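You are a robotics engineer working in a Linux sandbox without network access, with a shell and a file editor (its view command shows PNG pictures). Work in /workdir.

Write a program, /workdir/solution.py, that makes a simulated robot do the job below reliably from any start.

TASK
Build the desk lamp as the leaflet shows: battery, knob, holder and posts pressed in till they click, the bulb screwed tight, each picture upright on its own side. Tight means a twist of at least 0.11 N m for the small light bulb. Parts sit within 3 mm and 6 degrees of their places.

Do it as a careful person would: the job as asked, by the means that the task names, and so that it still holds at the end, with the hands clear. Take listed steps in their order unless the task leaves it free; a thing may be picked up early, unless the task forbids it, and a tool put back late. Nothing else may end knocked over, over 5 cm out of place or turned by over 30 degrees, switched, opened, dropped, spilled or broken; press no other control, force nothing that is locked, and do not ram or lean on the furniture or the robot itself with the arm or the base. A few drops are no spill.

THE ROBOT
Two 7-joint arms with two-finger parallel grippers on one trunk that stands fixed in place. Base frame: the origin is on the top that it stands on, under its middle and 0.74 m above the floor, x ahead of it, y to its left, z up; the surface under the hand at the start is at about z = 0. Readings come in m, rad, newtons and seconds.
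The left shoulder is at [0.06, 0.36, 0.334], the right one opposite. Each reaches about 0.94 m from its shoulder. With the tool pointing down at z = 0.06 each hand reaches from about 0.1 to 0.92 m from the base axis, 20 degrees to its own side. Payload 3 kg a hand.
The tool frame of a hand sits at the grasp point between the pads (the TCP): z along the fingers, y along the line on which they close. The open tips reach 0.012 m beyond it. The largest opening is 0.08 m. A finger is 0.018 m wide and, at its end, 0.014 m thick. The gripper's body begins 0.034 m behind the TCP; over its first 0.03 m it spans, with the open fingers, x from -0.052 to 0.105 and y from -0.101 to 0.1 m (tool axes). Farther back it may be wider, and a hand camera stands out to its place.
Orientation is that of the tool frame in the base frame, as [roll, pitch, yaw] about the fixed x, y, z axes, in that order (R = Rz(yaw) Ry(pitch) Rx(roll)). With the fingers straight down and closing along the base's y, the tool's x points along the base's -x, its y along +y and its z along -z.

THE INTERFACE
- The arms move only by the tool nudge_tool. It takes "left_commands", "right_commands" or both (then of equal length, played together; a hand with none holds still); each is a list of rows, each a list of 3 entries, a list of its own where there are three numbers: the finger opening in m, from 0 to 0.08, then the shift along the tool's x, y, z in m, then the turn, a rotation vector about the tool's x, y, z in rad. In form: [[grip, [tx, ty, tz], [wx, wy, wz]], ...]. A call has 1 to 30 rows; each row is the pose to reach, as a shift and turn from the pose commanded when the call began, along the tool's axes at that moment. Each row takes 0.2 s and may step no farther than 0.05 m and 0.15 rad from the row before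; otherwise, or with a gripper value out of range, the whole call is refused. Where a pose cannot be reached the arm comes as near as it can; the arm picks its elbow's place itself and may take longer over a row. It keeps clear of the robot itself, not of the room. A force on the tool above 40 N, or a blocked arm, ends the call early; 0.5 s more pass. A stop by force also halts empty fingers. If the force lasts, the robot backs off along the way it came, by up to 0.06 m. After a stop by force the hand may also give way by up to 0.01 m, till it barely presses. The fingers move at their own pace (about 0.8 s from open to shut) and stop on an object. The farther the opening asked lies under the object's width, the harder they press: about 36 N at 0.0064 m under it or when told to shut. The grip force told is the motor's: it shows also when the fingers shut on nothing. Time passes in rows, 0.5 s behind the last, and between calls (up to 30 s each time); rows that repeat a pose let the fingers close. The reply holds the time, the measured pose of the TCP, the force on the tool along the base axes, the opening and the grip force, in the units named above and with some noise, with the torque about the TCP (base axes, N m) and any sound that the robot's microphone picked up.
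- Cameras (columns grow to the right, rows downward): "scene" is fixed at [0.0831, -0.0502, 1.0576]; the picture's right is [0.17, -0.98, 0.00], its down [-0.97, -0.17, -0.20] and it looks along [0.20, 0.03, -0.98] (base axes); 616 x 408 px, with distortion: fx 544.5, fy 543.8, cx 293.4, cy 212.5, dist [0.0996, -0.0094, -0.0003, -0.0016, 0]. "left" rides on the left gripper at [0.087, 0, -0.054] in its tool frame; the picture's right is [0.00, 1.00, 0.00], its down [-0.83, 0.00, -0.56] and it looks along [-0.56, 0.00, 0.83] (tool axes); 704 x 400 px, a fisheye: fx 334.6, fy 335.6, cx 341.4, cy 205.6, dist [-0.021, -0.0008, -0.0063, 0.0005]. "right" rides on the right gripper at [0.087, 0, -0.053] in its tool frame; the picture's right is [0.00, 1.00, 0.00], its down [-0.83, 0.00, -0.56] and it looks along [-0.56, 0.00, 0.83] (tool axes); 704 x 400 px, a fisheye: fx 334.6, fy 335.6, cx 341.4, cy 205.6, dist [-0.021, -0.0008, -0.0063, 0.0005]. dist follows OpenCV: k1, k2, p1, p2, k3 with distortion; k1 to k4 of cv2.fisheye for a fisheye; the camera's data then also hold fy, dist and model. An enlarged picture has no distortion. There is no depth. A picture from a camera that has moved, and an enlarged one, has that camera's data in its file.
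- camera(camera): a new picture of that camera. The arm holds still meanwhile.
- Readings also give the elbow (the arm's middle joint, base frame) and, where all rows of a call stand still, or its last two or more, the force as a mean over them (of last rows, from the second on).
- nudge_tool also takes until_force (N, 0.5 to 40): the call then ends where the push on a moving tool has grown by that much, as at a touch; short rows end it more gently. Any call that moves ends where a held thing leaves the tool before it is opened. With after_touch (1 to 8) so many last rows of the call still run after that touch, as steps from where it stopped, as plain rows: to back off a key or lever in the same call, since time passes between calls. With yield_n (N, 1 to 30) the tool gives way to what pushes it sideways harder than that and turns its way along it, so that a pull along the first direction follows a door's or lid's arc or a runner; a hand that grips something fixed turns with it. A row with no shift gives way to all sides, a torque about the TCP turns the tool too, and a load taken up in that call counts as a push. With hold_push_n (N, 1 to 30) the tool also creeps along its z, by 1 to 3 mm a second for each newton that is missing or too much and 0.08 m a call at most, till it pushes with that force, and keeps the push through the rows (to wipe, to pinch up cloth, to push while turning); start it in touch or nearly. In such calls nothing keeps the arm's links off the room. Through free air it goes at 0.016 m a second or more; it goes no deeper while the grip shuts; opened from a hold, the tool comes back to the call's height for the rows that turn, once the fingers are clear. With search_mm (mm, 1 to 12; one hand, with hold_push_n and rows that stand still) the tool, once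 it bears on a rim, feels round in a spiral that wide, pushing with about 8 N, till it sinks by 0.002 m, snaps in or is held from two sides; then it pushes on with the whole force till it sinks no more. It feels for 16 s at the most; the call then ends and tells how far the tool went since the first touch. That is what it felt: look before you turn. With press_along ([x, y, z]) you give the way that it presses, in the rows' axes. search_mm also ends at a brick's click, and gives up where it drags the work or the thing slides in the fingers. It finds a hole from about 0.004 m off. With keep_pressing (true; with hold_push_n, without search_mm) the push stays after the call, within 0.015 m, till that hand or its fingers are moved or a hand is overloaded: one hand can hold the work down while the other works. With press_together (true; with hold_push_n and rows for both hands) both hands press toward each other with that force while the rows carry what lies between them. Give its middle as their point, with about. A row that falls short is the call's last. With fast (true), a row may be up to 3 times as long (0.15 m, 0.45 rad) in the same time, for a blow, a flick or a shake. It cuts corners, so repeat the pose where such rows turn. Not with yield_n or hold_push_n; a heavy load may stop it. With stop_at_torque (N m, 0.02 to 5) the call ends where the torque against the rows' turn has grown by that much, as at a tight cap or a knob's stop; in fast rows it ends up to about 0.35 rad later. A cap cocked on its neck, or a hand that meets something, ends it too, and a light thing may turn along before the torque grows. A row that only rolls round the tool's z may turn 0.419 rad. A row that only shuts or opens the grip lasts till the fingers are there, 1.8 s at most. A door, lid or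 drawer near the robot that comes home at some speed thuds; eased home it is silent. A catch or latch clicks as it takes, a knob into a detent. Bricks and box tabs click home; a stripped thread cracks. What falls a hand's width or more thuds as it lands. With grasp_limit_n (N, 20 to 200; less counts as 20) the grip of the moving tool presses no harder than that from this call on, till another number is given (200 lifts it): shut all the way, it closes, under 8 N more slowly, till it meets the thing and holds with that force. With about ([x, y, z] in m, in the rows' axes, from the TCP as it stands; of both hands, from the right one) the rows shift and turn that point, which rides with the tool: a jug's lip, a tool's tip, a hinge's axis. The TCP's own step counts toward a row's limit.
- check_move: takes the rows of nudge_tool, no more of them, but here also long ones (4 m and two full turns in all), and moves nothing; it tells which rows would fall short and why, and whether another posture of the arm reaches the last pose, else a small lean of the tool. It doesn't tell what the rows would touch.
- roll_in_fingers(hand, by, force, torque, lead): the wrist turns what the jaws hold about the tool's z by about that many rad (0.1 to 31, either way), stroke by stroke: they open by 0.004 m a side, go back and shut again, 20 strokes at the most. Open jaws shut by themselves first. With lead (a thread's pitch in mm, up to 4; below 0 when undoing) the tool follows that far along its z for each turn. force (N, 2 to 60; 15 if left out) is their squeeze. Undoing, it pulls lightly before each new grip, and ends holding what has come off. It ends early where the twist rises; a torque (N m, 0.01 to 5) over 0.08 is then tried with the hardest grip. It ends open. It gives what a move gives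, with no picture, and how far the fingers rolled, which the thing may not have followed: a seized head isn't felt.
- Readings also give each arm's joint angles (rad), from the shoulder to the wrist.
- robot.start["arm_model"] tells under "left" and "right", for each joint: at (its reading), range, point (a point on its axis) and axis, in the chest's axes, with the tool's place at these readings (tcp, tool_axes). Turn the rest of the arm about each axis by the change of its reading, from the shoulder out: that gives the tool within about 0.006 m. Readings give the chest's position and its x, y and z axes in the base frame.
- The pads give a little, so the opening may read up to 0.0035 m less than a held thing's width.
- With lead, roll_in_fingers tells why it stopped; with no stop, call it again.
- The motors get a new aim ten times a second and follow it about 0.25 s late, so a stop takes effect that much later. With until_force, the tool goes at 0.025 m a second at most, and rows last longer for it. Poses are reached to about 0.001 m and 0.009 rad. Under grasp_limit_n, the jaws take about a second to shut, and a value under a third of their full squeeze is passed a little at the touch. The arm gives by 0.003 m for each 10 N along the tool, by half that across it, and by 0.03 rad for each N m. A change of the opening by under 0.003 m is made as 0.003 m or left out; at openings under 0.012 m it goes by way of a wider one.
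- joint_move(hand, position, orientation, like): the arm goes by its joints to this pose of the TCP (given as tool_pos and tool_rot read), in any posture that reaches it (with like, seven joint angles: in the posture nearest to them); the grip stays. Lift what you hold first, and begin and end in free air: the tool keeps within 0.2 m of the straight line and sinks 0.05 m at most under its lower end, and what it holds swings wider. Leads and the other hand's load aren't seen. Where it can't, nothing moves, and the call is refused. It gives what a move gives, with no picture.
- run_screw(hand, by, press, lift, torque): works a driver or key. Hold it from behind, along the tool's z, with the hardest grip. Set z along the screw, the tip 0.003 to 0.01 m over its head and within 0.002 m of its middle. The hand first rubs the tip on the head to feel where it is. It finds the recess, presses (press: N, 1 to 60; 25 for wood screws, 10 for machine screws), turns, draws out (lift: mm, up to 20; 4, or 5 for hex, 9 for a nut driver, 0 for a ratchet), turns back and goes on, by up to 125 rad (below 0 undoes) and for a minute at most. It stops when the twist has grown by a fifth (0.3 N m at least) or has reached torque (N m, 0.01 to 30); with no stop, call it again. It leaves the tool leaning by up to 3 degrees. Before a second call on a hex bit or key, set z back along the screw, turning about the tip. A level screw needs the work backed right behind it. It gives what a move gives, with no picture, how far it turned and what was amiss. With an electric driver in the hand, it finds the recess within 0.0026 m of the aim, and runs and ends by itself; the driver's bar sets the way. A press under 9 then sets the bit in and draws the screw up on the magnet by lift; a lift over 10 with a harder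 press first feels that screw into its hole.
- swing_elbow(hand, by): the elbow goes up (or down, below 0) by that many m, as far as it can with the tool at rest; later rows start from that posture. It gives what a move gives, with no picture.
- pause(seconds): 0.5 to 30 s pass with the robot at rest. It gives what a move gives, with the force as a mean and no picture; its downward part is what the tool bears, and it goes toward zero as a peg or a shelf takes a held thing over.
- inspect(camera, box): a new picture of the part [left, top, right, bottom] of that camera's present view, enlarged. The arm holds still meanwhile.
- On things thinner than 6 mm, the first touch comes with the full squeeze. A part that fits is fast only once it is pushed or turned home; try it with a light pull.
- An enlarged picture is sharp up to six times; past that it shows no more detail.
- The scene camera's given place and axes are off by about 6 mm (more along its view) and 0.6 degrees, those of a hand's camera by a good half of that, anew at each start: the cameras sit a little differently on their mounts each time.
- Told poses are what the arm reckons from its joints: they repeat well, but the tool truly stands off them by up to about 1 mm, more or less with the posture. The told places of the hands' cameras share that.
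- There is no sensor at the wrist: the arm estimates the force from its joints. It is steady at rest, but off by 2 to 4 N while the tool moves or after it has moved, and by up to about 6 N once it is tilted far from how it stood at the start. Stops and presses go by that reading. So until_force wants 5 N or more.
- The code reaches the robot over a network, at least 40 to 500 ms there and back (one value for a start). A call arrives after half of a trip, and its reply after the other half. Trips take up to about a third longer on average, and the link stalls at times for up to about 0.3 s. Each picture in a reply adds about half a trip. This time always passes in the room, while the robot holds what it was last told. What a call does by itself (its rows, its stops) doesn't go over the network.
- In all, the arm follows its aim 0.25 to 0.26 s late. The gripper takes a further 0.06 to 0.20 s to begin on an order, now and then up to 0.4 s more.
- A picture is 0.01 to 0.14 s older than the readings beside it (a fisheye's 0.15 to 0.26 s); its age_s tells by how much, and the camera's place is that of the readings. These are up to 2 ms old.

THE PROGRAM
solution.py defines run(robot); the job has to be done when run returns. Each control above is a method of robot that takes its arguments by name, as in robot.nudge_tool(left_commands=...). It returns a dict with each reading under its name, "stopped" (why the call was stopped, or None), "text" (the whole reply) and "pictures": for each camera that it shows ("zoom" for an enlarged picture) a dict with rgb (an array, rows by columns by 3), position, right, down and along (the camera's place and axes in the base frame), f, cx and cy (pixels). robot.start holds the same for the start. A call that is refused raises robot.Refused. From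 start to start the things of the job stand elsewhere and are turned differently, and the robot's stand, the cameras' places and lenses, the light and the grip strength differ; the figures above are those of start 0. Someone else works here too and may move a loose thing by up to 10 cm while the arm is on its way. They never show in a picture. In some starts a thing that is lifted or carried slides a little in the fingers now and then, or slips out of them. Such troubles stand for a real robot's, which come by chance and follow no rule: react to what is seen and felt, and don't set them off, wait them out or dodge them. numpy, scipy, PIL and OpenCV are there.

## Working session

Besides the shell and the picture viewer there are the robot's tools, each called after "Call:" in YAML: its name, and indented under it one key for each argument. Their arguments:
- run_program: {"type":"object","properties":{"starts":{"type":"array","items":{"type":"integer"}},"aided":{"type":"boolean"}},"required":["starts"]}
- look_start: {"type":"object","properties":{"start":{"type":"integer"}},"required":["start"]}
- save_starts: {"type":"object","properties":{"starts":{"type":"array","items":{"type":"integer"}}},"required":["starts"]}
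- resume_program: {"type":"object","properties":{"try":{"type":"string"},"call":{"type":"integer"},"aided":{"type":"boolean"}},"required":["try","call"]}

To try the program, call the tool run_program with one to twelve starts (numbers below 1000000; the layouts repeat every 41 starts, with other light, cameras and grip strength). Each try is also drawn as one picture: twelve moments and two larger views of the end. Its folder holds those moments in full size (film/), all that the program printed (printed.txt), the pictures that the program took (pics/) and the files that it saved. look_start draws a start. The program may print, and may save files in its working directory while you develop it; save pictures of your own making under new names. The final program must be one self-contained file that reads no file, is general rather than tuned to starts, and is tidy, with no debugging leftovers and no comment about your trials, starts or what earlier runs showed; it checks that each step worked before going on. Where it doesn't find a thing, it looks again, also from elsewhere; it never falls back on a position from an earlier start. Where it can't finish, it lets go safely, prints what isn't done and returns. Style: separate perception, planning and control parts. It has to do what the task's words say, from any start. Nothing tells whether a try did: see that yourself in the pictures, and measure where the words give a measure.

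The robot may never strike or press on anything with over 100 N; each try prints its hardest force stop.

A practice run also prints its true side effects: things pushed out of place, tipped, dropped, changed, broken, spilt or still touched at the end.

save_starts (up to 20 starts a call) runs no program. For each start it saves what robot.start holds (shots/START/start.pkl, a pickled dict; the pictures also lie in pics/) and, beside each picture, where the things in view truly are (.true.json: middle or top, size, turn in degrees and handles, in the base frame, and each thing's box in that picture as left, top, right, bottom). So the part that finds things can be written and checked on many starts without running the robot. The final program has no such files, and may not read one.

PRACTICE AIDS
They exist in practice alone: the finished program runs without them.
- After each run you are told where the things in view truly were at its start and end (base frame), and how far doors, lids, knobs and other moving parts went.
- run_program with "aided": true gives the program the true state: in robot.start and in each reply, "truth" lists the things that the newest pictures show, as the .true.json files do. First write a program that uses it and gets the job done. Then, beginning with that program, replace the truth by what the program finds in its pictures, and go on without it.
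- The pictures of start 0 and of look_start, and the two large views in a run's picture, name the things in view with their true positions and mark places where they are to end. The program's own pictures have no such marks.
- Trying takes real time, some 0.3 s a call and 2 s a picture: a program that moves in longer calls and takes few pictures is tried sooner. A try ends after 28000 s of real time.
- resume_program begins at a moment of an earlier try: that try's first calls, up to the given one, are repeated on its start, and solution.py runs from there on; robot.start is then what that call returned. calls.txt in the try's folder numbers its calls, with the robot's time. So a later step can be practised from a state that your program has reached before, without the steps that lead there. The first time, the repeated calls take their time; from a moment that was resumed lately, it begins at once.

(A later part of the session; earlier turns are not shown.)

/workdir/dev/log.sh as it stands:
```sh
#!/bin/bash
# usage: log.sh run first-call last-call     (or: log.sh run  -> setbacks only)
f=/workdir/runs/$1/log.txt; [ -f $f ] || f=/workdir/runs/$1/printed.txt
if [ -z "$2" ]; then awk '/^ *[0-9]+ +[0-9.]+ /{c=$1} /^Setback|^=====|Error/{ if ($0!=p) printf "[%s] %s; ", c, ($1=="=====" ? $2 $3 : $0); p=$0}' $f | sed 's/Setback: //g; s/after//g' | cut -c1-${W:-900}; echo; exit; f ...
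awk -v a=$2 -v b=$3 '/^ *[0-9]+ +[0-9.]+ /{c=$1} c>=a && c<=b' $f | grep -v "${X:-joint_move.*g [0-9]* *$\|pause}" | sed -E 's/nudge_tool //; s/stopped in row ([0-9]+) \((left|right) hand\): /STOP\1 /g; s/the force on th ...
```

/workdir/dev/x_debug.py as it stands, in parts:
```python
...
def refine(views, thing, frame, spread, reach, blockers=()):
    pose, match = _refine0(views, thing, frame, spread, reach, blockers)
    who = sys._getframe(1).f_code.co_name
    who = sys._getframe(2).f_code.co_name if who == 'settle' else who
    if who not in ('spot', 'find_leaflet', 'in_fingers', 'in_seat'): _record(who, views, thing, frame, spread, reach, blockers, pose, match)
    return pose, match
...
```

```bash
cd /workdir/dev; cat p3_vision.py p4_find.py
```

```text
# ======================================================================================
# Perception: pictures, their colours, and fitting shapes to them
# ======================================================================================

# Mean and spread of log(red / green), log(blue / green) and log brightness, each less the table's.
TINTS = [(TABLE, (0.0, -0.01, -0.05), (0.035, 0.06, 0.4)), (TABLE, (0.05, -0.08, -0.4), (0.04, 0.06, 0.3)),
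         (WHITE, (0.14, 0.07, 0.25), (0.045, 0.08, 0.4)), (WOOD, (0.33, -0.25, -0.05), (0.07, 0.09, 0.4)),
         (DARK, (0.14, 0.08, -1.0), (0.08, 0.15, 0.25)), (DARK, (0.3, -0.15, -1.6), (0.2, 0.3, 0.4)),
         (RED, (1.1, 0.0, -0.6), (0.3, 0.12, 0.5)), (BLUE, (-0.3, 0.6, -0.5), (0.2, 0.17, 0.5)),
         (GREEN, (-0.6, -0.68, -0.3), (0.2, 0.15, 0.5)), (YELLOW, (0.35, -1.3, -0.4), (0.12, 0.4, 0.6))]


def contrast(change):
    """The size of a change in red, green and blue; a change of hue counts for more than one of brightness."""
    return np.sqrt(change.mean(-1) ** 2 + 4 * change.var(-1))


class View:
    """An enlarged (distortion-free) picture with the pose of its camera: x right, y down, z ahead.

    `balance` is the table's tint in this camera; `hands` are the robot's own parts that may be in the way."""

    def __init__(self, picture, pose, balance=None, hands=()):
        self.rgb, self.pose, self.hands = picture["rgb"], pose, list(hands)
        self.f, self.centre = picture["f"], np.array([picture["cx"], picture["cy"]])
        self.size = np.array(self.rgb.shape[1::-1])
        self._blurred = {}
        self.balance = self._table_tint() if balance is None else balance

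    def blurred(self, sigma):
        if sigma not in self._blurred:
            self._blurred[sigma] = cv2.GaussianBlur(self.rgb.astype(np.float32), (0, 0), sigma)
        return self._blurred[sigma]

    def _tints(self):
        red, green, blue = np.log(self.blurred(1.5) + 4).transpose(2, 0, 1)
        return np.stack([red - green, blue - green, (red + green + blue) / 3])

    def _table_tint(self):
        tints = self._tints()[:, ::4, ::4].reshape(3, -1)
        return np.median(tints[:, tints[0] < np.percentile(tints[0], 55)], axis=1)

    @cached_property
    def colours(self):
        tints = self._tints()
        cost = [sum(((t - float(zero + m)) / s) ** 2 + 2 * math.log(s) for t, zero, m, s in zip(tints, self.balance, mean, spread))
                for _, mean, spread in TINTS]
        return np.array([colour for colour, _, _ in TINTS], np.uint8)[np.argmin(cost, axis=0)]

    def edge_maps(self, width):
        """For normals at 0, 45, 90 and 135 degrees: how clear an edge lies within about `width` px of each pixel."""
        image, maps = np.log(self.blurred(1.5) + 12), []
        down, across = np.gradient(image, axis=(0, 1))
        for angle in np.arange(4) * math.pi / 4:
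            slope = contrast(math.cos(angle) * across + math.sin(angle) * down)
            near = cv2.dilate(slope ** 2 / (slope ** 2 + 0.02 ** 2), np.ones((int(width) | 1,) * 2, np.uint8))
            maps.append(cv2.GaussianBlur(near, (0, 0), width / 2))
        return np.array(maps)

    def colours_at(self, pixels):
        x, y = np.moveaxis(np.clip(pixels.round().astype(int), 0, self.size - 1), -1, 0)
        return self.colours[y, x]

    def pixels(self, points):
        """Where points given in the camera's frame appear."""
        return self.f * points[..., :2] / np.maximum(points[..., 2:], 1e-3) + self.centre

    def shows(self, pixels, border=3):
        return ((pixels > border) & (pixels < self.size - 1 - border)).all(-1)

    def hidden(self, points, things):
        """Which of the points (room frame) lie behind one of the things or the hands."""
        eye, out = self.pose[:3, 3], np.zeros(len(points), bool)
        rays = unit(points - eye)
        for thing in [*things, *self.hands]:
            ahead = thing.middle - eye
            near = ~out & (ahead @ ahead - np.maximum(rays @ ahead, 0) ** 2 < thing.shape.radius ** 2)
            if near.any():
                back = inv(thing.pose)
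                out[near] = thing.shape.hides(apply(back, eye), apply(back, points[near]))
        return out

    def flattened(self, centre, count, pitch, things=()):
        """The colours on a level grid of 2 * count + 1 points a side, rows along y; ANY where it can't be seen."""
        steps = np.arange(-count, count + 1) * pitch
        points = centre + np.stack([*np.meshgrid(steps, steps), np.zeros((len(steps),) * 2)], -1).reshape(-1, 3)
        pixels = self.pixels(apply(inv(self.pose), points))
        seen = self.shows(pixels)
        seen[seen] = ~self.hidden(points[seen], things)
        return np.where(seen, self.colours_at(pixels), ANY).reshape(len(steps), -1)


@dataclass
class Outline:
    """Samples of a shape's visible edges: in the shape's frame, in the picture, and what lies inside them."""
    points: np.ndarray
    pixels: np.ndarray
    normals: np.ndarray
    edge: np.ndarray
    colour: np.ndarray
    rim: np.ndarray

    @property
    def weights(self):
        """What each sample counts for in a match: more on the rim, and more if its direction is rare."""
        weight = np.where(self.rim, 1, 0.3)
        weight = weight / ((self.normals @ self.normals.T) ** 8 @ weight + 10)
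        return weight / (weight.sum() + 0.1)


def outline(view, shape, pose, blockers=(), count=400):
    """The outline of a shape whose pose is given in the camera's frame."""
    eye = inv(pose)[:3, 3]
    a, b = shape.edges[:, 0], shape.edges[:, 1]
    front = np.einsum("ij,ikj->ik", eye - a, shape.edges[:, 2:]) > 0
    rim = front[:, 0] != front[:, 1]
    edges = np.flatnonzero(rim | (front[:, 0] & shape.sharp))
    ends = view.pixels(apply(pose, shape.edges[edges, :2]))
    length = np.minimum(np.linalg.norm(ends[:, 1] - ends[:, 0], axis=1), 3000)
    total = np.cumsum(length)
    at = np.arange(1, total[-1], min(max(total[-1] / count, 2.5), 12))
    which = np.searchsorted(total, at)
    edge = edges[which]
    points = b[edge] + ((total[which] - at) / length[which])[:, None] * (a[edge] - b[edge])
    seen = apply(pose, points)
    pixels = view.pixels(seen)
    keep = view.shows(pixels) & (seen[:, 2] > 0.02)
    keep[keep] = ~shape.hides(eye, points[keep]) & ~view.hidden(apply(view.pose, seen[keep]), blockers)
    edge, points, pixels = edge[keep], points[keep], pixels[keep]
    along = unit(view.pixels(apply(pose, points + 1e-4 * unit(b[edge] - a[edge]))) - pixels)
    normals = along[:, ::-1] * (1, -1)
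    inward = view.pixels(apply(pose, points + 1e-4 * unit(shape.inside[edge] - points))) - pixels
    normals *= np.where((inward * normals).sum(1) > 0, -1, 1)[:, None]
    return Outline(points, pixels, normals, edge, shape.colour[edge], rim[edge])


def find_edges(view, line, reach):
    """For each sample of an outline: how far outward the picture's edge lies (px), and how clear it is."""
    step = max(1.0, reach / 8)
    steps = np.arange(-math.ceil(reach / step) - 3, math.ceil(reach / step) + 4) * step
    image = view.blurred(0.7 if step < 2 else 1.5 if step < 4 else 3.0)
    places = line.pixels[:, None] + steps[:, None] * line.normals[:, None]
    sideways = 2 * step * line.normals[:, None, ::-1] * (1, -1)
    profile = sum(cv2.remap(image, (places + k * sideways).astype(np.float32), None, cv2.INTER_LINEAR,
                            borderMode=cv2.BORDER_REPLICATE) for k in (-1, 0, 1)) / 3
    slope = contrast((profile[:, 2:] - profile[:, :-2]) / (profile.mean((1, 2), keepdims=True) + 12))
    before, here, after = slope[:, 1:-3], slope[:, 2:-2], slope[:, 3:-1]
    own = (view.colours_at(places) == line.colour[:, None]) | (line.colour == ANY)[:, None]
    suits = np.where(own[:, :-6], 1, 0.4) * np.where(own[:, 6:] & line.rim[:, None], 0.6, 1)
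    clear = suits * here ** 2 / (here ** 2 + 0.05 ** 2) * ((here >= before) & (here > after))
    merit = clear * np.sqrt(here) * np.exp(-0.7 * (steps[3:-3] / reach) ** 2)
    best, rows = merit.argmax(1), np.arange(len(merit))
    before, here, after = before[rows, best], here[rows, best], after[rows, best]
    fine = np.clip(0.5 * (after - before) / np.maximum(2 * here - before - after, 1e-6), -0.5, 0.5)
    return steps[3:-3][best] + fine * step, clear[rows, best]


@dataclass
class Sighting:
    """A shape in a view. `place` gives its pose in the camera's frame for the unknowns of a fit."""
    view: View
    shape: Shape
    place: object
    blockers: list = field(default_factory=list)

    def edges(self, x, reach):
        """The outline, the picture's edges within `reach` (m) of it, and that reach in px."""
        pose = self.place(x)
        line = outline(self.view, self.shape, pose, self.blockers)
        if len(line.points) < 8:
            return None
        window = float(np.clip(reach * self.view.f / apply(pose, line.points)[:, 2].mean(), 2.0, 60.0))
        return (line, *find_edges(self.view, line, window), window)

    def match(self, x):
        """How well the picture bears the shape out, from 0 to 1."""
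        found = self.edges(x, 1.0 * MM)
        if found is None:
            return 0.0
        line, offset, clear, window = found
        return float(line.weights @ (clear / (1 + (offset / (0.5 * window)) ** 4)))


def match_of(view, shape, pose, blockers=()):
    return Sighting(view, shape, lambda _: inv(view.pose) @ pose, blockers).match(None)


def likeliest(view, thing, poses, count):
    """Of many poses near a thing's own, the few distinct ones that lay its outline best on the picture's edges."""
    line = outline(view, thing.shape, inv(view.pose) @ thing.pose, count=250)
    seen = inv(view.pose) @ poses
    pixels = view.pixels(line.points @ seen[:, :3, :3].transpose(0, 2, 1) + seen[:, None, :3, 3])
    x, y = np.moveaxis(np.clip(pixels.round().astype(int), 0, view.size - 1), -1, 0)
    facing = np.round(np.arctan2(*line.normals.T[::-1]) * 4 / math.pi).astype(int) % 4
    scores, best = view.edge_maps(5)[facing, y, x] @ line.weights, []
    for _ in range(count):
        best.append(int(np.argmax(scores)))
        scores[np.abs(pixels - pixels[best[-1]]).max((1, 2), initial=0) < 15] = -1
    return poses[best]


def adjust(sightings, spread, reaches):
    """Finds the unknowns (zero, give or take `spread`) that lay the sighted shapes on the pictures' edges.

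    `reaches` are the distances (m) within which edges are looked for, round by round."""
    spread = np.asarray(spread, float)
    x = np.zeros(len(spread))
    for reach in reaches:
        found = [(s, *edges) for s in sightings if (edges := s.edges(x, reach))]
        for _ in range(3):
            gram, pull = np.diag(spread ** -2), -x / spread ** 2
            for s, line, offset, clear, window in found:
                def miss(at):
                    moved = s.view.pixels(apply(s.place(at), line.points)) - line.pixels
                    return offset - (moved * line.normals).sum(1)
                now = miss(x)
                jac = np.stack([(now - miss(x + d)) * 1e5 for d in 1e-5 * np.eye(len(x))], 1)
                weight = clear * np.where(line.rim, 1, 0.4) / (1 + (now / (0.35 * window)) ** 2) ** 2 / window ** 2
                gram += jac.T @ (jac * weight[:, None])
                pull += jac.T @ (now * weight)
            x = x + np.linalg.solve(gram, pull)
    return x


def narrowing(reach):
    """Reaches for `adjust`, from the given one down to a fine one."""
    return np.geomspace(reach, 0.45 * MM, 3 + int(math.log(max(reach / MM, 1)) / 0.5))


def refine(views, thing, frame, spread, reach, blockers=()):
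    """Fits a thing that may be off by `spread`: along and about the frame's axes, then about its own z.

    Returns its pose and how well it matches."""
    local = inv(frame) @ thing.pose

    def pose(x):
        return frame @ step_pose(x[:6]) @ local @ turn(z=x[6])

    sightings = [Sighting(view, thing.shape, lambda x, back=inv(view.pose): back @ pose(x), blockers) for view in views]
    x = adjust(sightings, np.maximum(spread, 1e-6), narrowing(reach))
    return pose(x), max(s.match(x) for s in sightings)


def silhouette(view, thing, centre, count, pitch):
    """The thing's colours as they would show on the grid of `View.flattened`; TABLE beside it."""
    eye, out = view.pose[:3, 3], np.full((2 * count + 1,) * 2, TABLE, np.uint8)
    for piece in thing.shape.pieces:
        rays = apply(thing.pose, piece.points) - eye
        if isinstance(piece, Mark) and rays[0] @ thing.pose[:3, :3] @ piece.normal > 0:
            continue
        level = eye[:2] + rays[:, :2] * (centre[2] - eye[2]) / np.minimum(rays[:, 2:], -0.02)
        corners = (16 * ((level - centre[:2]) / pitch + count)).round().astype(np.int32)
        cv2.fillConvexPoly(out, cv2.convexHull(corners), piece.colour, cv2.LINE_8, 4)
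    return out


def search(view, shape, stances, around, radius, blockers=()):
    """Slides the shape, in each stance (a pose at the origin), over the picture near a place.

    Returns (score, pose) for each stance, best first; a score of 1 means that all colours agree."""
    pitch = max(shape.radius / 40, radius / 70, 0.6 * MM)
    count, slide = int(1.45 * shape.radius / pitch) + 4, int(radius / pitch)
    maps, found = {}, []
    for stance in stances:
        middle = apply(stance, shape.middle)
        centre = np.array([*around[:2], round(min(middle[2], 0.02), 2)])
        if centre[2] not in maps:
            flat = view.flattened(centre, count + slide, pitch, blockers)
            maps[centre[2]] = {c: np.where(flat == ANY, 0.4, flat == c).astype(np.float32) for c in shape.colours}
        pose = shift(*(centre - middle)[:2]) @ stance
        drawn = silhouette(view, Thing(shape, pose), centre, count, pitch)
        body = (drawn != TABLE).astype(np.uint8)
        halo = cv2.dilate(body, np.ones((9, 9), np.uint8)) - body
        areas = {c: max(int((drawn == c).sum()), 1) for c in maps[centre[2]]}
        score = 0
        for colour, area in areas.items():
            weights = (drawn == colour) * area ** -0.3 / sum(a ** 0.7 for a in areas.values())
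            weights = weights - (colour == shape.main_colour) * 0.8 * halo / max(halo.sum(), 1)
            score = score + cv2.matchTemplate(maps[centre[2]][colour], weights.astype(np.float32), cv2.TM_CCORR)
        _, best, _, at = cv2.minMaxLoc(score)
        found.append((best, shift(*(np.array(at) - slide) * pitch) @ pose))
    return sorted(found, key=lambda f: -f[0])


# ======================================================================================
# Perception: finding things
# ======================================================================================

# By how much a thing may be off what is believed: along x, y, z, about x, y, z, and about its own axis.
RESTING = (0.01, 0.01, 0.7 * MM, 0.008, 0.008, 0.2, 0.0)
NEARLY = (0.004, 0.004, 0.8 * MM, 0.008, 0.008, 0.05, 0.0)
SEATED = (0.001, 0.001, 0.003, 0.03, 0.03, 0.03, 0.0)
IN_HAND = (0.002, 0.4 * MM, 0.002, 0.012, 0.05, 0.02, 0.0)
IN_OTHER_HAND = (0.002, 0.001, 0.002, 0.015, 0.05, 0.02, 0.0)
TABLE_MIDDLE, TABLE_STEPS, TABLE_PITCH = np.array([0.3, 0.0, 0.012]), 140, 0.005


@dataclass
class Find:
    score: float
    thing: Thing


def respin(view, thing, frame, spread, blockers=()):
    """Fits the turn of a round thing, which may have rolled, about its own axis; returns its pose and how well it matches."""
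    angles = np.radians(np.arange(-40, 50, 8))
    merit = [match_of(view, thing.shape, thing.pose @ turn(z=angle), blockers) - 0.05 * abs(angle) for angle in angles]
    pose = thing.pose @ turn(z=angles[np.argmax(merit)])
    return refine([view], Thing(thing.shape, pose), frame, (*spread[:6], 0.1), 1.5 * MM, blockers)


def settle(view, thing, spread, reach, blockers=()):
    """Fits a resting thing to a view."""
    frame = shift(*thing.middle)
    pose, match = refine([view], thing, frame, spread, reach, blockers)
    return respin(view, Thing(HOLDER, pose), frame, spread, blockers) if thing.shape is HOLDER else (pose, match)


def spot(view, shape, around, radius, blockers=()):
    """The likeliest pose of a shape that rests within `radius` of a place."""
    best = Find(0.0, None)
    for score, pose in search(view, shape, STANCES[shape.kind], around, radius, blockers)[:3]:
        if score > max(0.3, best.score):
            pose, match = settle(view, Thing(shape, pose), RESTING, 0.002 + 0.05 * shape.radius, blockers)
            best = max(best, Find(score * (0.5 + 0.5 * match), Thing(shape, pose)), key=lambda find: find.score)
    return best


def patches(view, shape, blockers):
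    """Places on the table that show about as much of the shape's colour as it would."""
    flat = view.flattened(TABLE_MIDDLE, TABLE_STEPS, TABLE_PITCH, blockers)
    mask = (flat == shape.main_colour).astype(np.float32)
    size = int(min(1.2 * shape.radius, 0.09) / TABLE_PITCH) + 1
    share = cv2.blur(mask, (size, size)) - cv2.blur(mask, (3 * size, 3 * size))
    for _ in range(10):
        _, most, _, at = cv2.minMaxLoc(share)
        if most < 0.12:
            return
        cv2.circle(share, at, int(shape.radius / TABLE_PITCH) + 1, 0, -1)
        place = TABLE_MIDDLE[:2] + (np.array(at) - TABLE_STEPS) * TABLE_PITCH
        if 0 < place[0] < 0.78 and abs(place[1]) < 0.66:
            yield place


def find_things(views, shapes, known):
    """Looks for the named shapes all over the table; `known` things are ruled out. Returns those found."""
    finds = []
    for name, shape in shapes.items():
        blockers = [t for t in known if t.shape.main_colour == shape.main_colour or t.corners[:, 2].max() > 0.05]
        finds += [(name, spot(view, shape, place, 0.01 + min(shape.radius, 0.12), blockers))
                  for view in views for place in patches(view, shape, blockers)]
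    found = {}
    for name, find in sorted(finds, key=lambda pair: -pair[1].score):
        if find.score > 0.5 and name not in found and not any(overlap(find.thing, other) for other in found.values()):
            found[name] = find.thing
    return found


def overlap(a, b):
    def covers(thing, point):
        return (np.abs(apply(inv(thing.pose), point) - thing.shape.middle) < thing.shape.high - thing.shape.middle + 0.004).all()
    return covers(a, b.middle) or covers(b, a.middle)


def find_leaflet(views):
    finds = [spot(view, LEAFLET_FOOT, (0.56, 0.06), 0.2) for view in views]
    best = max(finds, key=lambda find: find.score)
    if best.score < 0.15:
        return None
    return Thing(LEAFLET, refine(views, Thing(LEAFLET, best.thing.pose), shift(*best.thing.middle), RESTING, 0.008)[0])


def right_edge(views):
    """The y at which the table ends on the right, or None if no view shows it."""
    for view in views:
        flat = view.flattened(TABLE_MIDDLE * (1, 1, 0), TABLE_STEPS, TABLE_PITCH)[:, TABLE_STEPS - 25:TABLE_STEPS + 25]
        first = int(np.argmax((flat == TABLE).mean(1) > 0.5))
        if first > 3 and (flat[first - 3] != ANY).mean() > 0.5:
            return TABLE_MIDDLE[1] + (first - TABLE_STEPS) * TABLE_PITCH
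    return None


def panels_in(rack, views, names):
    """In which slot each of the named panels stands, going by their prints' colours; None if the views don't tell."""
    poses = [rack.pose @ shift(*np.array(place) * MM) for place in RACK_PLACES]
    face = np.stack(np.meshgrid(np.linspace(-25, 25, 11), 0, np.linspace(28, 85, 11)), -1).reshape(-1, 3) * MM
    votes = np.zeros((len(poses), len(names)))
    for view in views:
        for k, pose in enumerate(poses):
            pixels = view.pixels(apply(inv(view.pose) @ pose, face))
            facing = abs(unit(apply(inv(pose), view.pose[:3, 3]))[1])
            seen = view.colours_at(pixels)[view.shows(pixels)]
            votes[k] += [facing * (seen == PANELS[name].pieces[1].colour).sum() for name in names]
    slots, which = linear_sum_assignment(votes, maximize=True)
    if (votes[slots, which] < 3).sum() > (len(names) == len(poses)):
        return None
    return {names[k]: Thing(PANELS[names[k]], poses[slot]) for slot, k in zip(slots, which)}


def posts_in(stand, views, names):
    """The named posts, in those of the stand's places that look most like holding one."""
    posts = [Thing(POST, stand.pose @ shift(*np.array(place) * MM)) for place in STAND_PLACES]
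    if len(names) < len(posts):
        posts.sort(key=lambda post: -refine(views, post, post.pose, NEARLY, 0.003, [stand])[1])
    return dict(zip(names, posts))


def calibrate(views, base):
    """From views of the base by one hand: the correction to its camera's mount, and the base's pose."""
    fits = [(view, *refine([view], base, base.pose, (0.01, 0.01, 0.01, 0.03, 0.03, 0.03, 0), 0.01)) for view in views]
    seen = [(view.pose, inv(view.pose) @ pose) for view, pose, match in fits if match > 0.5]
    if len(seen) < 3:
        return None
    level = flat_pose(*base.pose[:2, 3], yaw_of(base.pose))
    noise = np.array([0.2, 0.2, 0.3, 1.5, 1.5, 0.7]) * MM
    doubt = np.array([3, 3, 5, 7, 7, 7, 20, 20, 0.4, 1.5, 1.5, 100]) * MM

    def misses(x):
        back, mount = inv(level @ step_pose(x[6:])), step_pose(x[:6])
        return np.concatenate([step_of(back @ camera @ mount @ pose) / noise for camera, pose in seen] + [x / doubt])

    fit = least_squares(misses, np.zeros(12), x_scale=MM, loss="soft_l1", f_scale=2.0)
    if np.sqrt(np.mean(fit.fun ** 2)) > 2.5:
        return None
    return step_pose(fit.x[:6]), level @ step_pose(fit.x[6:])


def in_fingers(view, held, tool, spread=IN_HAND):
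    """Fits a held thing, which may have slid or swung between the pads; returns its pose and how well it matches."""
    local = inv(tool) @ held.pose
    steps = int(0.25 * np.linalg.norm(apply(local, held.shape.points), axis=1).max() / (1.2 * MM))
    slides = np.array([shift(x * MM, 0, z * MM) for x in range(-4, 5) for z in range(-6, 14)])
    swings = np.array([turn(y=angle) for angle in np.linspace(-0.25, 0.25, 2 * steps + 1)])
    best = refine([view], held, tool, spread, 0.002)
    needed = best[1] + 0.03
    for pose in likeliest(view, held, (tool @ slides[:, None] @ swings @ local).reshape(-1, 4, 4), 5):
        for reach in (0.002, 0.001):
            pose, match = refine([view], Thing(held.shape, pose), tool, spread, reach)
        if match > needed:
            best, needed = (pose, match), match
    return respin(view, Thing(held.shape, best[0]), tool, spread) if held.shape in (HOLDER, ROOF) else best


def in_seat(view, thing, blockers):
    """Fits a thing that should be in its seat, but may stand proud; returns its pose and how well it matches."""
    best = refine([view], thing, thing.pose, SEATED, 0.003, blockers)
    for height in (0.004, 0.008):
        other = refine([view], Thing(thing.shape, shift(z=height) @ thing.pose), thing.pose, SEATED, 0.003, blockers)
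        best = other if other[1] > best[1] + 0.1 else best
    return best
```

```bash
cd /workdir/dev; sed -i "s/who not in ('spot', /who not in ('respin', 'spot', /" x_debug.py; for s in 0 1 9; do X='respin\|pause' ./log.sh 021_start$s; grep -n "screw" ../runs/021_start$s/log.txt | grep hold_push | sed -E 's/nudge_tool //; s/ +/ /g' | cut -c1-260; done
```

```text
[63] battery; [118] knob; [157] holder; [219] bulb; [340] post1; [384] post2; [421] post3; [464] post4; [505] tree; [545] rocket; [582] star; [621] heart; [664] roof; [709] end; 

370: 286 523.7 screw left [281.3 21.3 83.6] F [-3.6 5.6 13. ] Mz -0.04 w 33.0 g 36 rows 29 [ -0. 0. 0. -0. 0. 1500.] {'hold_push_n': 12.0, 'stop_at_torque': 0.25} 
371: 287 531.4 screw left [281.7 21. 83. ] F [-2.2 6.5 11.9] Mz 0.04 w 33.0 g 36 rows 29 [ 0. -0. 0. 0. -0. 1500.] {'hold_push_n': 12.0, 'stop_at_torque': 0.25} 
380: 296 553.7 screw left [281.7 20.9 82.2] F [-1.7 6.6 10.7] Mz 0.04 w 33.0 g 36 rows 29 [ 0. 0. 0. -0. -0. 1500.] {'hold_push_n': 12.0, 'stop_at_torque': 0.25} 
381: 297 563.4 screw left [282.1 20.4 81.5] F [-3.5 3.3 14.6] Mz 0.23 w 33.0 g 36 rows 29 [ 0. 0. 0. -0. 0. 1500.] {'hold_push_n': 12.0, 'stop_at_torque': 0.25} 
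391: 307 583.5 screw left [281.8 21.2 82.2] F [-0.2 3. 2.7] Mz 0.19 w 33.0 g 36 rows 29 [ 0. 0. 0. 0. 0. 1500.] {'hold_push_n': 12.0, 'stop_at_torque': 0.25} stopped in row 9 (left hand): the torque grew by the amount asked
400: 316 600.8 screw left [282.1 20.6 80.5] F [-1.9 4.1 11.7] Mz 0.14 w 33.0 g 36 rows 29 [ 0. -0. -0. -0. 0. 1475.] {'hold_push_n': 12.0, 'stop_at_torque': 0.25} 
401: 317 607.6 screw left [281.9 20.8 79.7] F [-3.4 4.2 12.3] Mz 0.02 w 33.0 g 36 rows 29 [ -0. 0. 0. -0. -0. 1475.] {'hold_push_n': 12.0, 'stop_at_torque': 0.25} 
410: 326 630.1 screw left [281.9 21.3 79.6] F [-3.1 2.9 2.8] Mz 0.23 w 33.0 g 36 rows 29 [ 0. -0. -0. 0. -0. 1475.] {'hold_push_n': 12.0, 'stop_at_torque': 0.25} stopped in row 25 (left hand): the torque grew by the amount asked
419: 335 648.1 screw left [282.1 20.9 79.3] F [-4.2 5. 13.4] Mz 0.13 w 33.0 g 36 rows 29 [ -0. 0. 0. 0. -0. 1475.] {'hold_push_n': 12.0, 'stop_at_torque': 0.25} 
420: 336 650.2 screw left [281.6 20.8 79.2] F [-2.1 3.2 3.8] Mz 0.26 w 33.0 g 35 rows 29 [ 0. 0. 0. -0. 0. 1475.] {'hold_push_n': 12.0, 'stop_at_torque': 0.25} stopped in row 6 (left hand): the torque grew by the amount asked
[64] battery; [142] the battery stands proud; [190] the battery didn't go in; [226] stopped in row 1 (right hand): the force on the tool passed its limit at 40 N (the readings are from  the stop); the commanded pose is now the measured one; [241] knob; [280] holder; [353] bulb; [369] the bulb or something else was in the fingers' way; [415] stopped in row 3 (left hand): the force on the tool passed its limit at 53 N (the readings are from  the stop) (hand on the other arm); the commanded pose is now the measured one; [416] stopped (left hand): the force on the tool passed its limit at 40 N (the readings are from  the stop);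 the commanded pose is now the measured one; [560] post1; [601] post2; [644] post3; [683] post4; [723] tree; [768] rocket; [807] star; [851] heart; [894] roof; [945] end; 

604: 460 840.3 screw right [244.7 73.2 83.5] F [ 1.7 -4.3 9.8] Mz -0.12 w 33.2 g 32 rows 29 [ 0. 0. 0. -0. -0. 1475.] {'hold_push_n': 12.0, 'stop_at_torque': 0.25} 
605: 461 843.9 screw right [245.1 73. 83.5] F [ 0.6 -0.5 -0.6] Mz 0.02 w 33.2 g 33 rows 29 [ -0. 0. 0. -0. -0. 1475.] {'hold_push_n': 12.0, 'stop_at_torque': 0.25} stopped in row 9 (right hand): the torque grew by the amount asked
614: 470 857.4 screw right [245.2 72. 83.5] F [ 0.7 -2.5 -0.1] Mz -0.03 w 33.2 g 32 rows 29 [ 0. -0. 0. -0. -0. 1475.] {'hold_push_n': 12.0, 'stop_at_torque': 0.25} stopped in row 4 (right hand): the torque grew by the amount asked
623: 479 868.1 screw right [244.6 73. 83.4] F [ 1. -2.6 -0.5] Mz 0.08 w 33.2 g 32 rows 29 [ -0. 0. 0. 0. 0. 1475.] {'hold_push_n': 12.0, 'stop_at_torque': 0.25} stopped in row 4 (right hand): the torque grew by the amount asked
632: 488 884.2 screw right [244.2 72.9 82.2] F [-0.3 -4.8 11. ] Mz -0.18 w 33.2 g 32 rows 29 [ 0. 0. 0. -0. 0. 1475.] {'hold_push_n': 12.0, 'stop_at_torque': 0.25} 
633: 489 888.5 screw right [245.3 73.3 82.2] F [-1. -2.7 0.9] Mz 0.16 w 33.2 g 32 rows 29 [ 0. 0. 0. -0. -0. 1475.] {'hold_push_n': 12.0, 'stop_at_torque': 0.25} stopped in row 13 (right hand): the torque grew by the amount asked
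642: 498 907.8 screw right [244.7 72.3 81.3] F [ 0.8 -2.8 8.1] Mz 0.13 w 33.2 g 32 rows 29 [ 0. 0. 0. 0. 0. 1475.] {'hold_push_n': 12.0, 'stop_at_torque': 0.25} 
643: 499 914.3 screw right [246.2 71.7 80.7] F [ 2.8 -5.2 12.6] Mz 0.12 w 33.2 g 32 rows 29 [ 0. 0. 0. 0. -0. 1475.] {'hold_push_n': 12.0, 'stop_at_torque': 0.25} 
652: 508 935.8 screw right [245. 73.1 79.6] F [-1.7 -4. 11.8] Mz -0.09 w 33.2 g 32 rows 29 [ 0. 0. 0. -0. -0. 1475.] {'hold_push_n': 12.0, 'stop_at_torque': 0.25} 
653: 509 937.6 screw right [245. 73. 79.6] F [-0.4 -2.8 -0.8] Mz 0.11 w 33.2 g 32 rows 29 [ -0. 0. 0. -0. 0. 1475.] {'hold_push_n': 12.0, 'stop_at_torque': 0.25} stopped in row 5 (right hand): the torque grew by the amount asked
662: 518 952.2 screw right [244.7 72.7 80.4] F [-1.5 -1.1 -0.5] Mz 0.14 w 33.2 g 32 rows 29 [ 0. -0. 0. 0. -0. 1475.] {'hold_push_n': 12.0, 'stop_at_torque': 0.25} stopped in row 4 (right hand): the torque grew by the amount asked
671: 527 966.4 screw right [245.2 72.5 79.3] F [-0.1 -1.9 0.4] Mz 0.31 w 33.2 g 32 rows 29 [ -0. 0. 0. -0. -0. 1475.] {'hold_push_n': 12.0, 'stop_at_torque': 0.25} stopped in row 17 (right hand): the torque grew by the amount asked
680: 536 985.4 screw right [245. 73.1 78.8] F [-0.1 -5.4 14.6] Mz 0.06 w 33.2 g 32 rows 29 [ -0. 0. 0. -0. 0. 1475.] {'hold_push_n': 12.0, 'stop_at_torque': 0.25} 
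681: 537 992.3 screw right [247.3 72.1 78.1] F [ 4.9 -6.7 12.5] Mz 0.06 w 33.2 g 32 rows 29 [ 0. 0. 0. 0. 0. 1475.] {'hold_push_n': 12.0, 'stop_at_torque': 0.25} 
690: 546 1015.3 screw right [244.8 73.6 77.1] F [ 0.4 -2. 11.7] Mz -0.02 w 33.2 g 32 rows 29 [ 0. 0. 0. -0. 0. 1475.] {'hold_push_n': 12.0, 'stop_at_torque': 0.25} 
691: 547 1017.3 screw right [245.5 73.9 77.4] F [ 0.5 -1.3 -1.1] Mz 0.15 w 33.2 g 32 rows 29 [ 0. -0. 0. 0. 0. 1475.] {'hold_push_n': 12.0, 'stop_at_torque': 0.25} stopped in row 7 (right hand): the torque grew by the amount asked
700: 556 1039.6 screw right [244.9 72.9 76.3] F [ 1.2 -1. -1.8] Mz 0.01 w 33.2 g 32 rows 29 [ 0. 0. 0. 0. -0. 1475.] {'hold_push_n': 12.0, 'stop_at_torque': 0.25} stopped in row 29 (right hand): the torque grew by the amount asked
[64] battery; [86] the battery isn't where it was; [146] knob; [188] holder; [257] bulb; [387] post1; [432] post2; [469] post3; [510] post4; [553] tree; [592] rocket; [632] star; [676] heart; [730] roof; [742] the roof or something else was in the fingers' way; [847] end; 

465: 322 690.2 screw right [227.1 -68.2 82.9] F [-1.5 -0.1 9.1] Mz 0.09 w 33.1 g 27 rows 29 [ -0. 0. 0. -0. -0. 1500.] {'hold_push_n': 12.0, 'stop_at_torque': 0.25} 
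466: 323 696.9 screw right [227.3 -68.1 81.9] F [-1. -0.9 11.9] Mz 0.20 w 33.1 g 27 rows 29 [ 0. 0. 0. 0. 0. 1500.] {'hold_push_n': 12.0, 'stop_at_torque': 0.25} 
476: 333 721.9 screw right [226.7 -67.6 81. ] F [-2. -1.2 11.2] Mz 0.14 w 33.1 g 27 rows 29 [ 0. -0. 0. 0. 0. 1500.] {'hold_push_n': 12.0, 'stop_at_torque': 0.25} 
477: 334 728.5 screw right [228. -67.9 80.4] F [ 0.2 -0.7 9.1] Mz 0.08 w 33.1 g 27 rows 29 [ 0. 0. 0. -0. -0. 1500.] {'hold_push_n': 12.0, 'stop_at_torque': 0.25} 
487: 344 755.8 screw right [226.4 -67.7 80.2] F [-2.6 1.7 -0.8] Mz 0.03 w 33.1 g 27 rows 29 [ 0. 0. -0. -0. 0. 1500.] {'hold_push_n': 12.0, 'stop_at_torque': 0.25} stopped in row 24 (right hand): the torque grew by the amount asked
496: 353 778.8 screw right [227. -68. 78.7] F [-2.9 -3.7 10.5] Mz -0.03 w 33.1 g 27 rows 29 [ 0. 0. 0. 0. -0. 1475.] {'hold_push_n': 12.0, 'stop_at_torque': 0.25} 
497: 354 786.4 screw right [226.8 -67.8 77.9] F [-1.5 -1.5 13.7] Mz -0.08 w 33.3 g 26 rows 29 [ 0. 0. 0. -0. 0. 1475.] {'hold_push_n': 12.0, 'stop_at_torque': 0.25} 
506: 363 811.1 screw right [226.8 -67.5 76.7] F [-4. 1.1 10.4] Mz 0.13 w 33.1 g 27 rows 29 [ 0. 0. 0. -0. -0. 1475.] {'hold_push_n': 12.0, 'stop_at_torque': 0.25} 
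507: 364 817.8 screw right [227.7 -67.7 76.1] F [ 0.5 -2.6 12.9] Mz -0.09 w 33.1 g 27 rows 29 [ 0. 0. 0. -0. -0. 1475.] {'hold_push_n': 12.0, 'stop_at_torque': 0.25} 
516: 373 842.6 screw right [227.5 -67.4 75.8] F [-2.5 -1.2 15.7] Mz 0.08 w 33.1 g 27 rows 29 [ 0. 0. 0. -0. -0. 1475.] {'hold_push_n': 12.0, 'stop_at_torque': 0.25} 
517: 374 849.4 screw right [227.7 -67.3 75.4] F [ 0.8 -1.4 -1.3] Mz 0.09 w 33.3 g 27 rows 29 [ 0. 0. 0. -0. 0. 1475.] {'hold_push_n': 12.0, 'stop_at_torque': 0.25} stopped in row 22 (right hand): the torque grew by the amount asked
526: 383 866.7 screw right [227.4 -67.9 75.2] F [-2.2 -0.6 -2.3] Mz -0.14 w 33.3 g 26 rows 29 [ -0. 0. 0. 0. 0. 1475.] {'hold_push_n': 12.0, 'stop_at_torque': 0.25} stopped in row 2 (right hand): the torque grew by the amount asked
```

```bash
cd /workdir/runs; ls; ls 021_start0 021_start0/pics | head -60; grep -n -i "bulb" 021_start0/*.txt | grep -v "^021_start0/log\|texts" | head; cat ../dev/tr.py
```

```text
002_start0
003_start0
004_start0
005_start5
005_start6
005_start9
006_start0
007_start12
008_start1
008_start10
008_start2
008_start3
008_start4
008_start5
008_start6
008_start7
008_start8
008_start9
009_start1
010_start1
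011_start1
012_start1
013_start1
014_start1
015_start0
015_start1
015_start2
015_start3
015_start4
015_start5
016_start3
017_start3
018_start9
019_start9
020_start0
020_start1
020_start2
020_start3
021_start0
021_start1
021_start3
021_start9
021_start0:
calls.txt
film
film.png
fits.pkl
log.txt
pics
printed.txt
solution.py
state_battery.pkl
state_bulb.pkl
state_heart.pkl
state_holder.pkl
state_knob.pkl
state_post1.pkl
state_post2.pkl
state_post3.pkl
state_post4.pkl
state_rocket.pkl
state_roof.pkl
state_star.pkl
state_tree.pkl
texts.txt
truth.pkl
wide.pkl

021_start0/pics:
000_left.json
000_left.png
000_right.json
000_right.png
000_scene.json
000_scene.png
007_zoom.json
007_zoom.png
010_zoom.json
010_zoom.png
018_zoom.json
018_zoom.png
021_zoom.json
021_zoom.png
025_zoom.json
025_zoom.png
029_zoom.json
029_zoom.png
032_zoom.json
032_zoom.png
036_zoom.json
036_zoom.png
042_zoom.json
042_zoom.png
046_zoom.json
046_zoom.png
050_zoom.json
050_zoom.png
053_zoom.json
053_zoom.png
057_zoom.json
057_zoom.png
060_zoom.json
import pickle,sys,numpy as np
def truths(run):
    out=[]
    with open(f'/workdir/runs/{run}/truth.pkl','rb') as f:
        while True:
            try: out.append(pickle.load(f))
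            except EOFError: return out
if __name__=='__main__':
  for run in sys.argv[1:]:
    T=truths(run); last={}; ev={}
    for call,tr in T:
        things=tr if isinstance(tr,list) else tr.get('things',tr)
        for t in things:
            n=t['name']
            if 'post' in n: continue
            c=np.array(t.get('centre',t.get('top',[0,0,0])))*1e3
            if n in last and np.linalg.norm(c-last[n])>3: ev.setdefault(n,[]).append('%d:%s'%(call,c.round().astype(int).tolist()))
            elif n not in last: ev.setdefault(n,[]).append('%d:%s'%(call,c.round().astype(int).tolist()))
            else: continue
            last[n]=c
    print('--',run)
    for n,e in ev.items():
        if len(e)>1: print(' ',n[:22],' '.join(e[:3]).replace(', ',','),'...',e[-1].replace(', ',',') if len(e)>3 else '')
```

```bash
cd /workdir/runs; awk '/^--- 383 /,/^--- 384 /' 021_start9/texts.txt; awk '/^--- 374 /,/^--- 376 /' 021_start9/texts.txt; grep -l "roll_in_fingers" */calls.txt
```

```text
--- 383 nudge_tool
clock: 866.7
left_tool_pos: [0.3301, 0.3419, 0.4703]
left_tool_rot: [3.14, -0.004, -3.142]
left_force: [0.3, -2.9, 2.4]
left_torque: [0.36, -0.08, -0.07]
left_grip_width: 0.0232
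left_grasp_force: 0.1
left_joint angles: [0.059, -0.915, 0.005, 2.478, 0.003, 1.581, 0.063]
left_elbow: [-0.1401, 0.3719, 0.5919]
right_tool_pos: [0.2274, -0.0679, 0.0752]
right_tool_rot: [3.134, 0.0, 0.363]
right_force: [-2.2, -0.6, -2.3]
right_torque: [0.14, -0.21, -0.14]
right_grip_width: 0.0333
right_grasp_force: 26.4
right_joint angles: [0.302, 0.072, 0.679, 2.901, -0.267, 0.194, -2.264]
right_elbow: [0.127, -0.285, 0.645]
right joints allow a turn about the tool's z of: [4.363, -2.094]
chest position: [0.0001, 0.0001, 0.334]
chest axes: [[1.0, 0.0, 0.0], [0.0, 1.0, 0.0], [0.0, 0.0, 1.0]]
stops so far: 1, the hardest at 40 N
stopped in row 2 (right hand): the torque grew by the amount asked; the commanded pose is now the measured one
--- 384 pause
--- 374 nudge_tool
clock: 849.4
left_tool_pos: [0.3301, 0.3419, 0.4703]
left_tool_rot: [3.14, -0.004, -3.142]
left_force: [0.3, -3.8, 1.9]
left_torque: [0.51, -0.06, 0.0]
left_grip_width: 0.0232
left_grasp_force: 0.0
left_joint angles: [0.059, -0.915, 0.005, 2.478, 0.003, 1.581, 0.063]
left_elbow: [-0.1401, 0.3719, 0.5919]
right_tool_pos: [0.2277, -0.0673, 0.0754]
right_tool_rot: [-3.14, -0.002, -2.213]
right_force: [0.8, -1.4, -1.3]
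right_torque: [0.33, 0.17, 0.09]
right_grip_width: 0.0333
right_grasp_force: 26.8
right_joint angles: [0.661, 0.056, 0.358, 2.906, -0.117, 0.187, 0.208]
right_elbow: [0.1171, -0.2792, 0.645]
right joints allow a turn about the tool's z of: [1.92, -4.538]
chest position: [0.0001, 0.0001, 0.334]
chest axes: [[1.0, 0.0, 0.0], [0.0, 1.0, 0.0], [0.0, 0.0, 1.0]]
stops so far: 1, the hardest at 40 N
stopped in row 22 (right hand): the torque grew by the amount asked; the commanded pose is now the measured one
--- 375 pause
clock: 850.8
left_tool_pos: [0.3301, 0.3419, 0.4703]
left_tool_rot: [3.14, -0.004, -3.142]
left_force: [0.3, -3.9, 2.0]
left_mean force: [0.28, -3.84, 1.99]
left_torque: [0.52, -0.06, 0.0]
left_grip_width: 0.0232
left_grasp_force: 0.0
left_joint angles: [0.059, -0.915, 0.005, 2.478, 0.003, 1.581, 0.063]
left_elbow: [-0.1401, 0.3719, 0.5919]
right_tool_pos: [0.2276, -0.0674, 0.0754]
right_tool_rot: [-3.138, -0.002, -2.213]
right_force: [1.0, -0.9, -2.2]
right_mean force: [1.2, -1.0, -1.66]
right_torque: [0.35, 0.16, 0.07]
right_grip_width: 0.0333
right_grasp_force: 27.3
right_joint angles: [0.661, 0.056, 0.358, 2.906, -0.12, 0.187, 0.209]
right_elbow: [0.1171, -0.2792, 0.645]
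chest position: [0.0001, 0.0001, 0.334]
chest axes: [[1.0, 0.0, 0.0], [0.0, 1.0, 0.0], [0.0, 0.0, 1.0]]
stops so far: 1, the hardest at 40 N
--- 376 nudge_tool
011_start1/calls.txt
014_start1/calls.txt
```

```bash
cd /workdir/runs; for r in 011_start1 014_start1; do grep -n "roll_in" $r/calls.txt | cut -c1-250; f=$r/log.txt; [ -f $f ] || f=$r/printed.txt; grep -A3 -B3 "roll_in" $f | sed -E 's/ +/ /g' | cut -c1-330; done; ls 014_start1 011_start1
```

```text
271:271 487.1 s roll_in_fingers
 268 410.5 rest right pause [232.7 71.6 92.6] F [2.8 2.2 0.3] Mz -0.07 w 33.0 g 32 
 269 411.9 seat right nudge_tool [232.9 72.2 84. ] F [ 2.9 -1.8 -1.8] Mz 0.10 w 33.0 g 32 rows 1 [-0.51 -0.22 18.84 -0.01 0.82 6.19] {'until_force': 8.0} stopped in row 1 (right hand): force
 270 413.1 rest right pause [232.9 72.2 84. ] F [ 2.8 -1.8 -2. ] Mz 0.10 w 33.0 g 32 
 271 487.1 seat right roll_in_fi [232.6 71.4 77. ] F [ 0.8 0.1 -0.1] Mz -0.17 w 51.4 g 0 {'by': 25.0, 'force': 15.0, 'torque': 0.14, 'lead': 2.0} {'fingers rolled': 15.638, 'strokes': 8} the twist at the wrist rose to the torque asked for
 272 488.2 set_grip right nudge_tool [232.6 71.4 76.9] F [ 0.7 0.2 -0.4] Mz -0.17 w 44.3 g 0 rows 1 [0. 0. 0. 0. 0. 0.] 
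 273 489.4 let_go right nudge_tool [232.6 71.4 137. ] F [ 2. -0.4 -1.4] Mz -0.12 w 44.3 g 0 rows 3 [ 1.02 0.76 -59.99 0. 0. 0. ] 
 274 490.6 rest right pause [232.7 71.6 136.8] F [ 1.9 -0.6 -1.3] Mz -0.12 w 44.3 g 0 
271:271 486.9 s roll_in_fingers
011_start1:
calls.txt
film
film.png
fits.pkl
pics
printed.txt
solution.py
state_bulb.pkl
state_holder.pkl
state_post1.pkl
state_post2.pkl
state_post3.pkl
state_post4.pkl
state_tree.pkl
texts.txt

014_start1:
calls.txt
film
film.png
fits.pkl
pics
printed.txt
solution.py
state_rocket.pkl
state_tree.pkl
texts.txt
```

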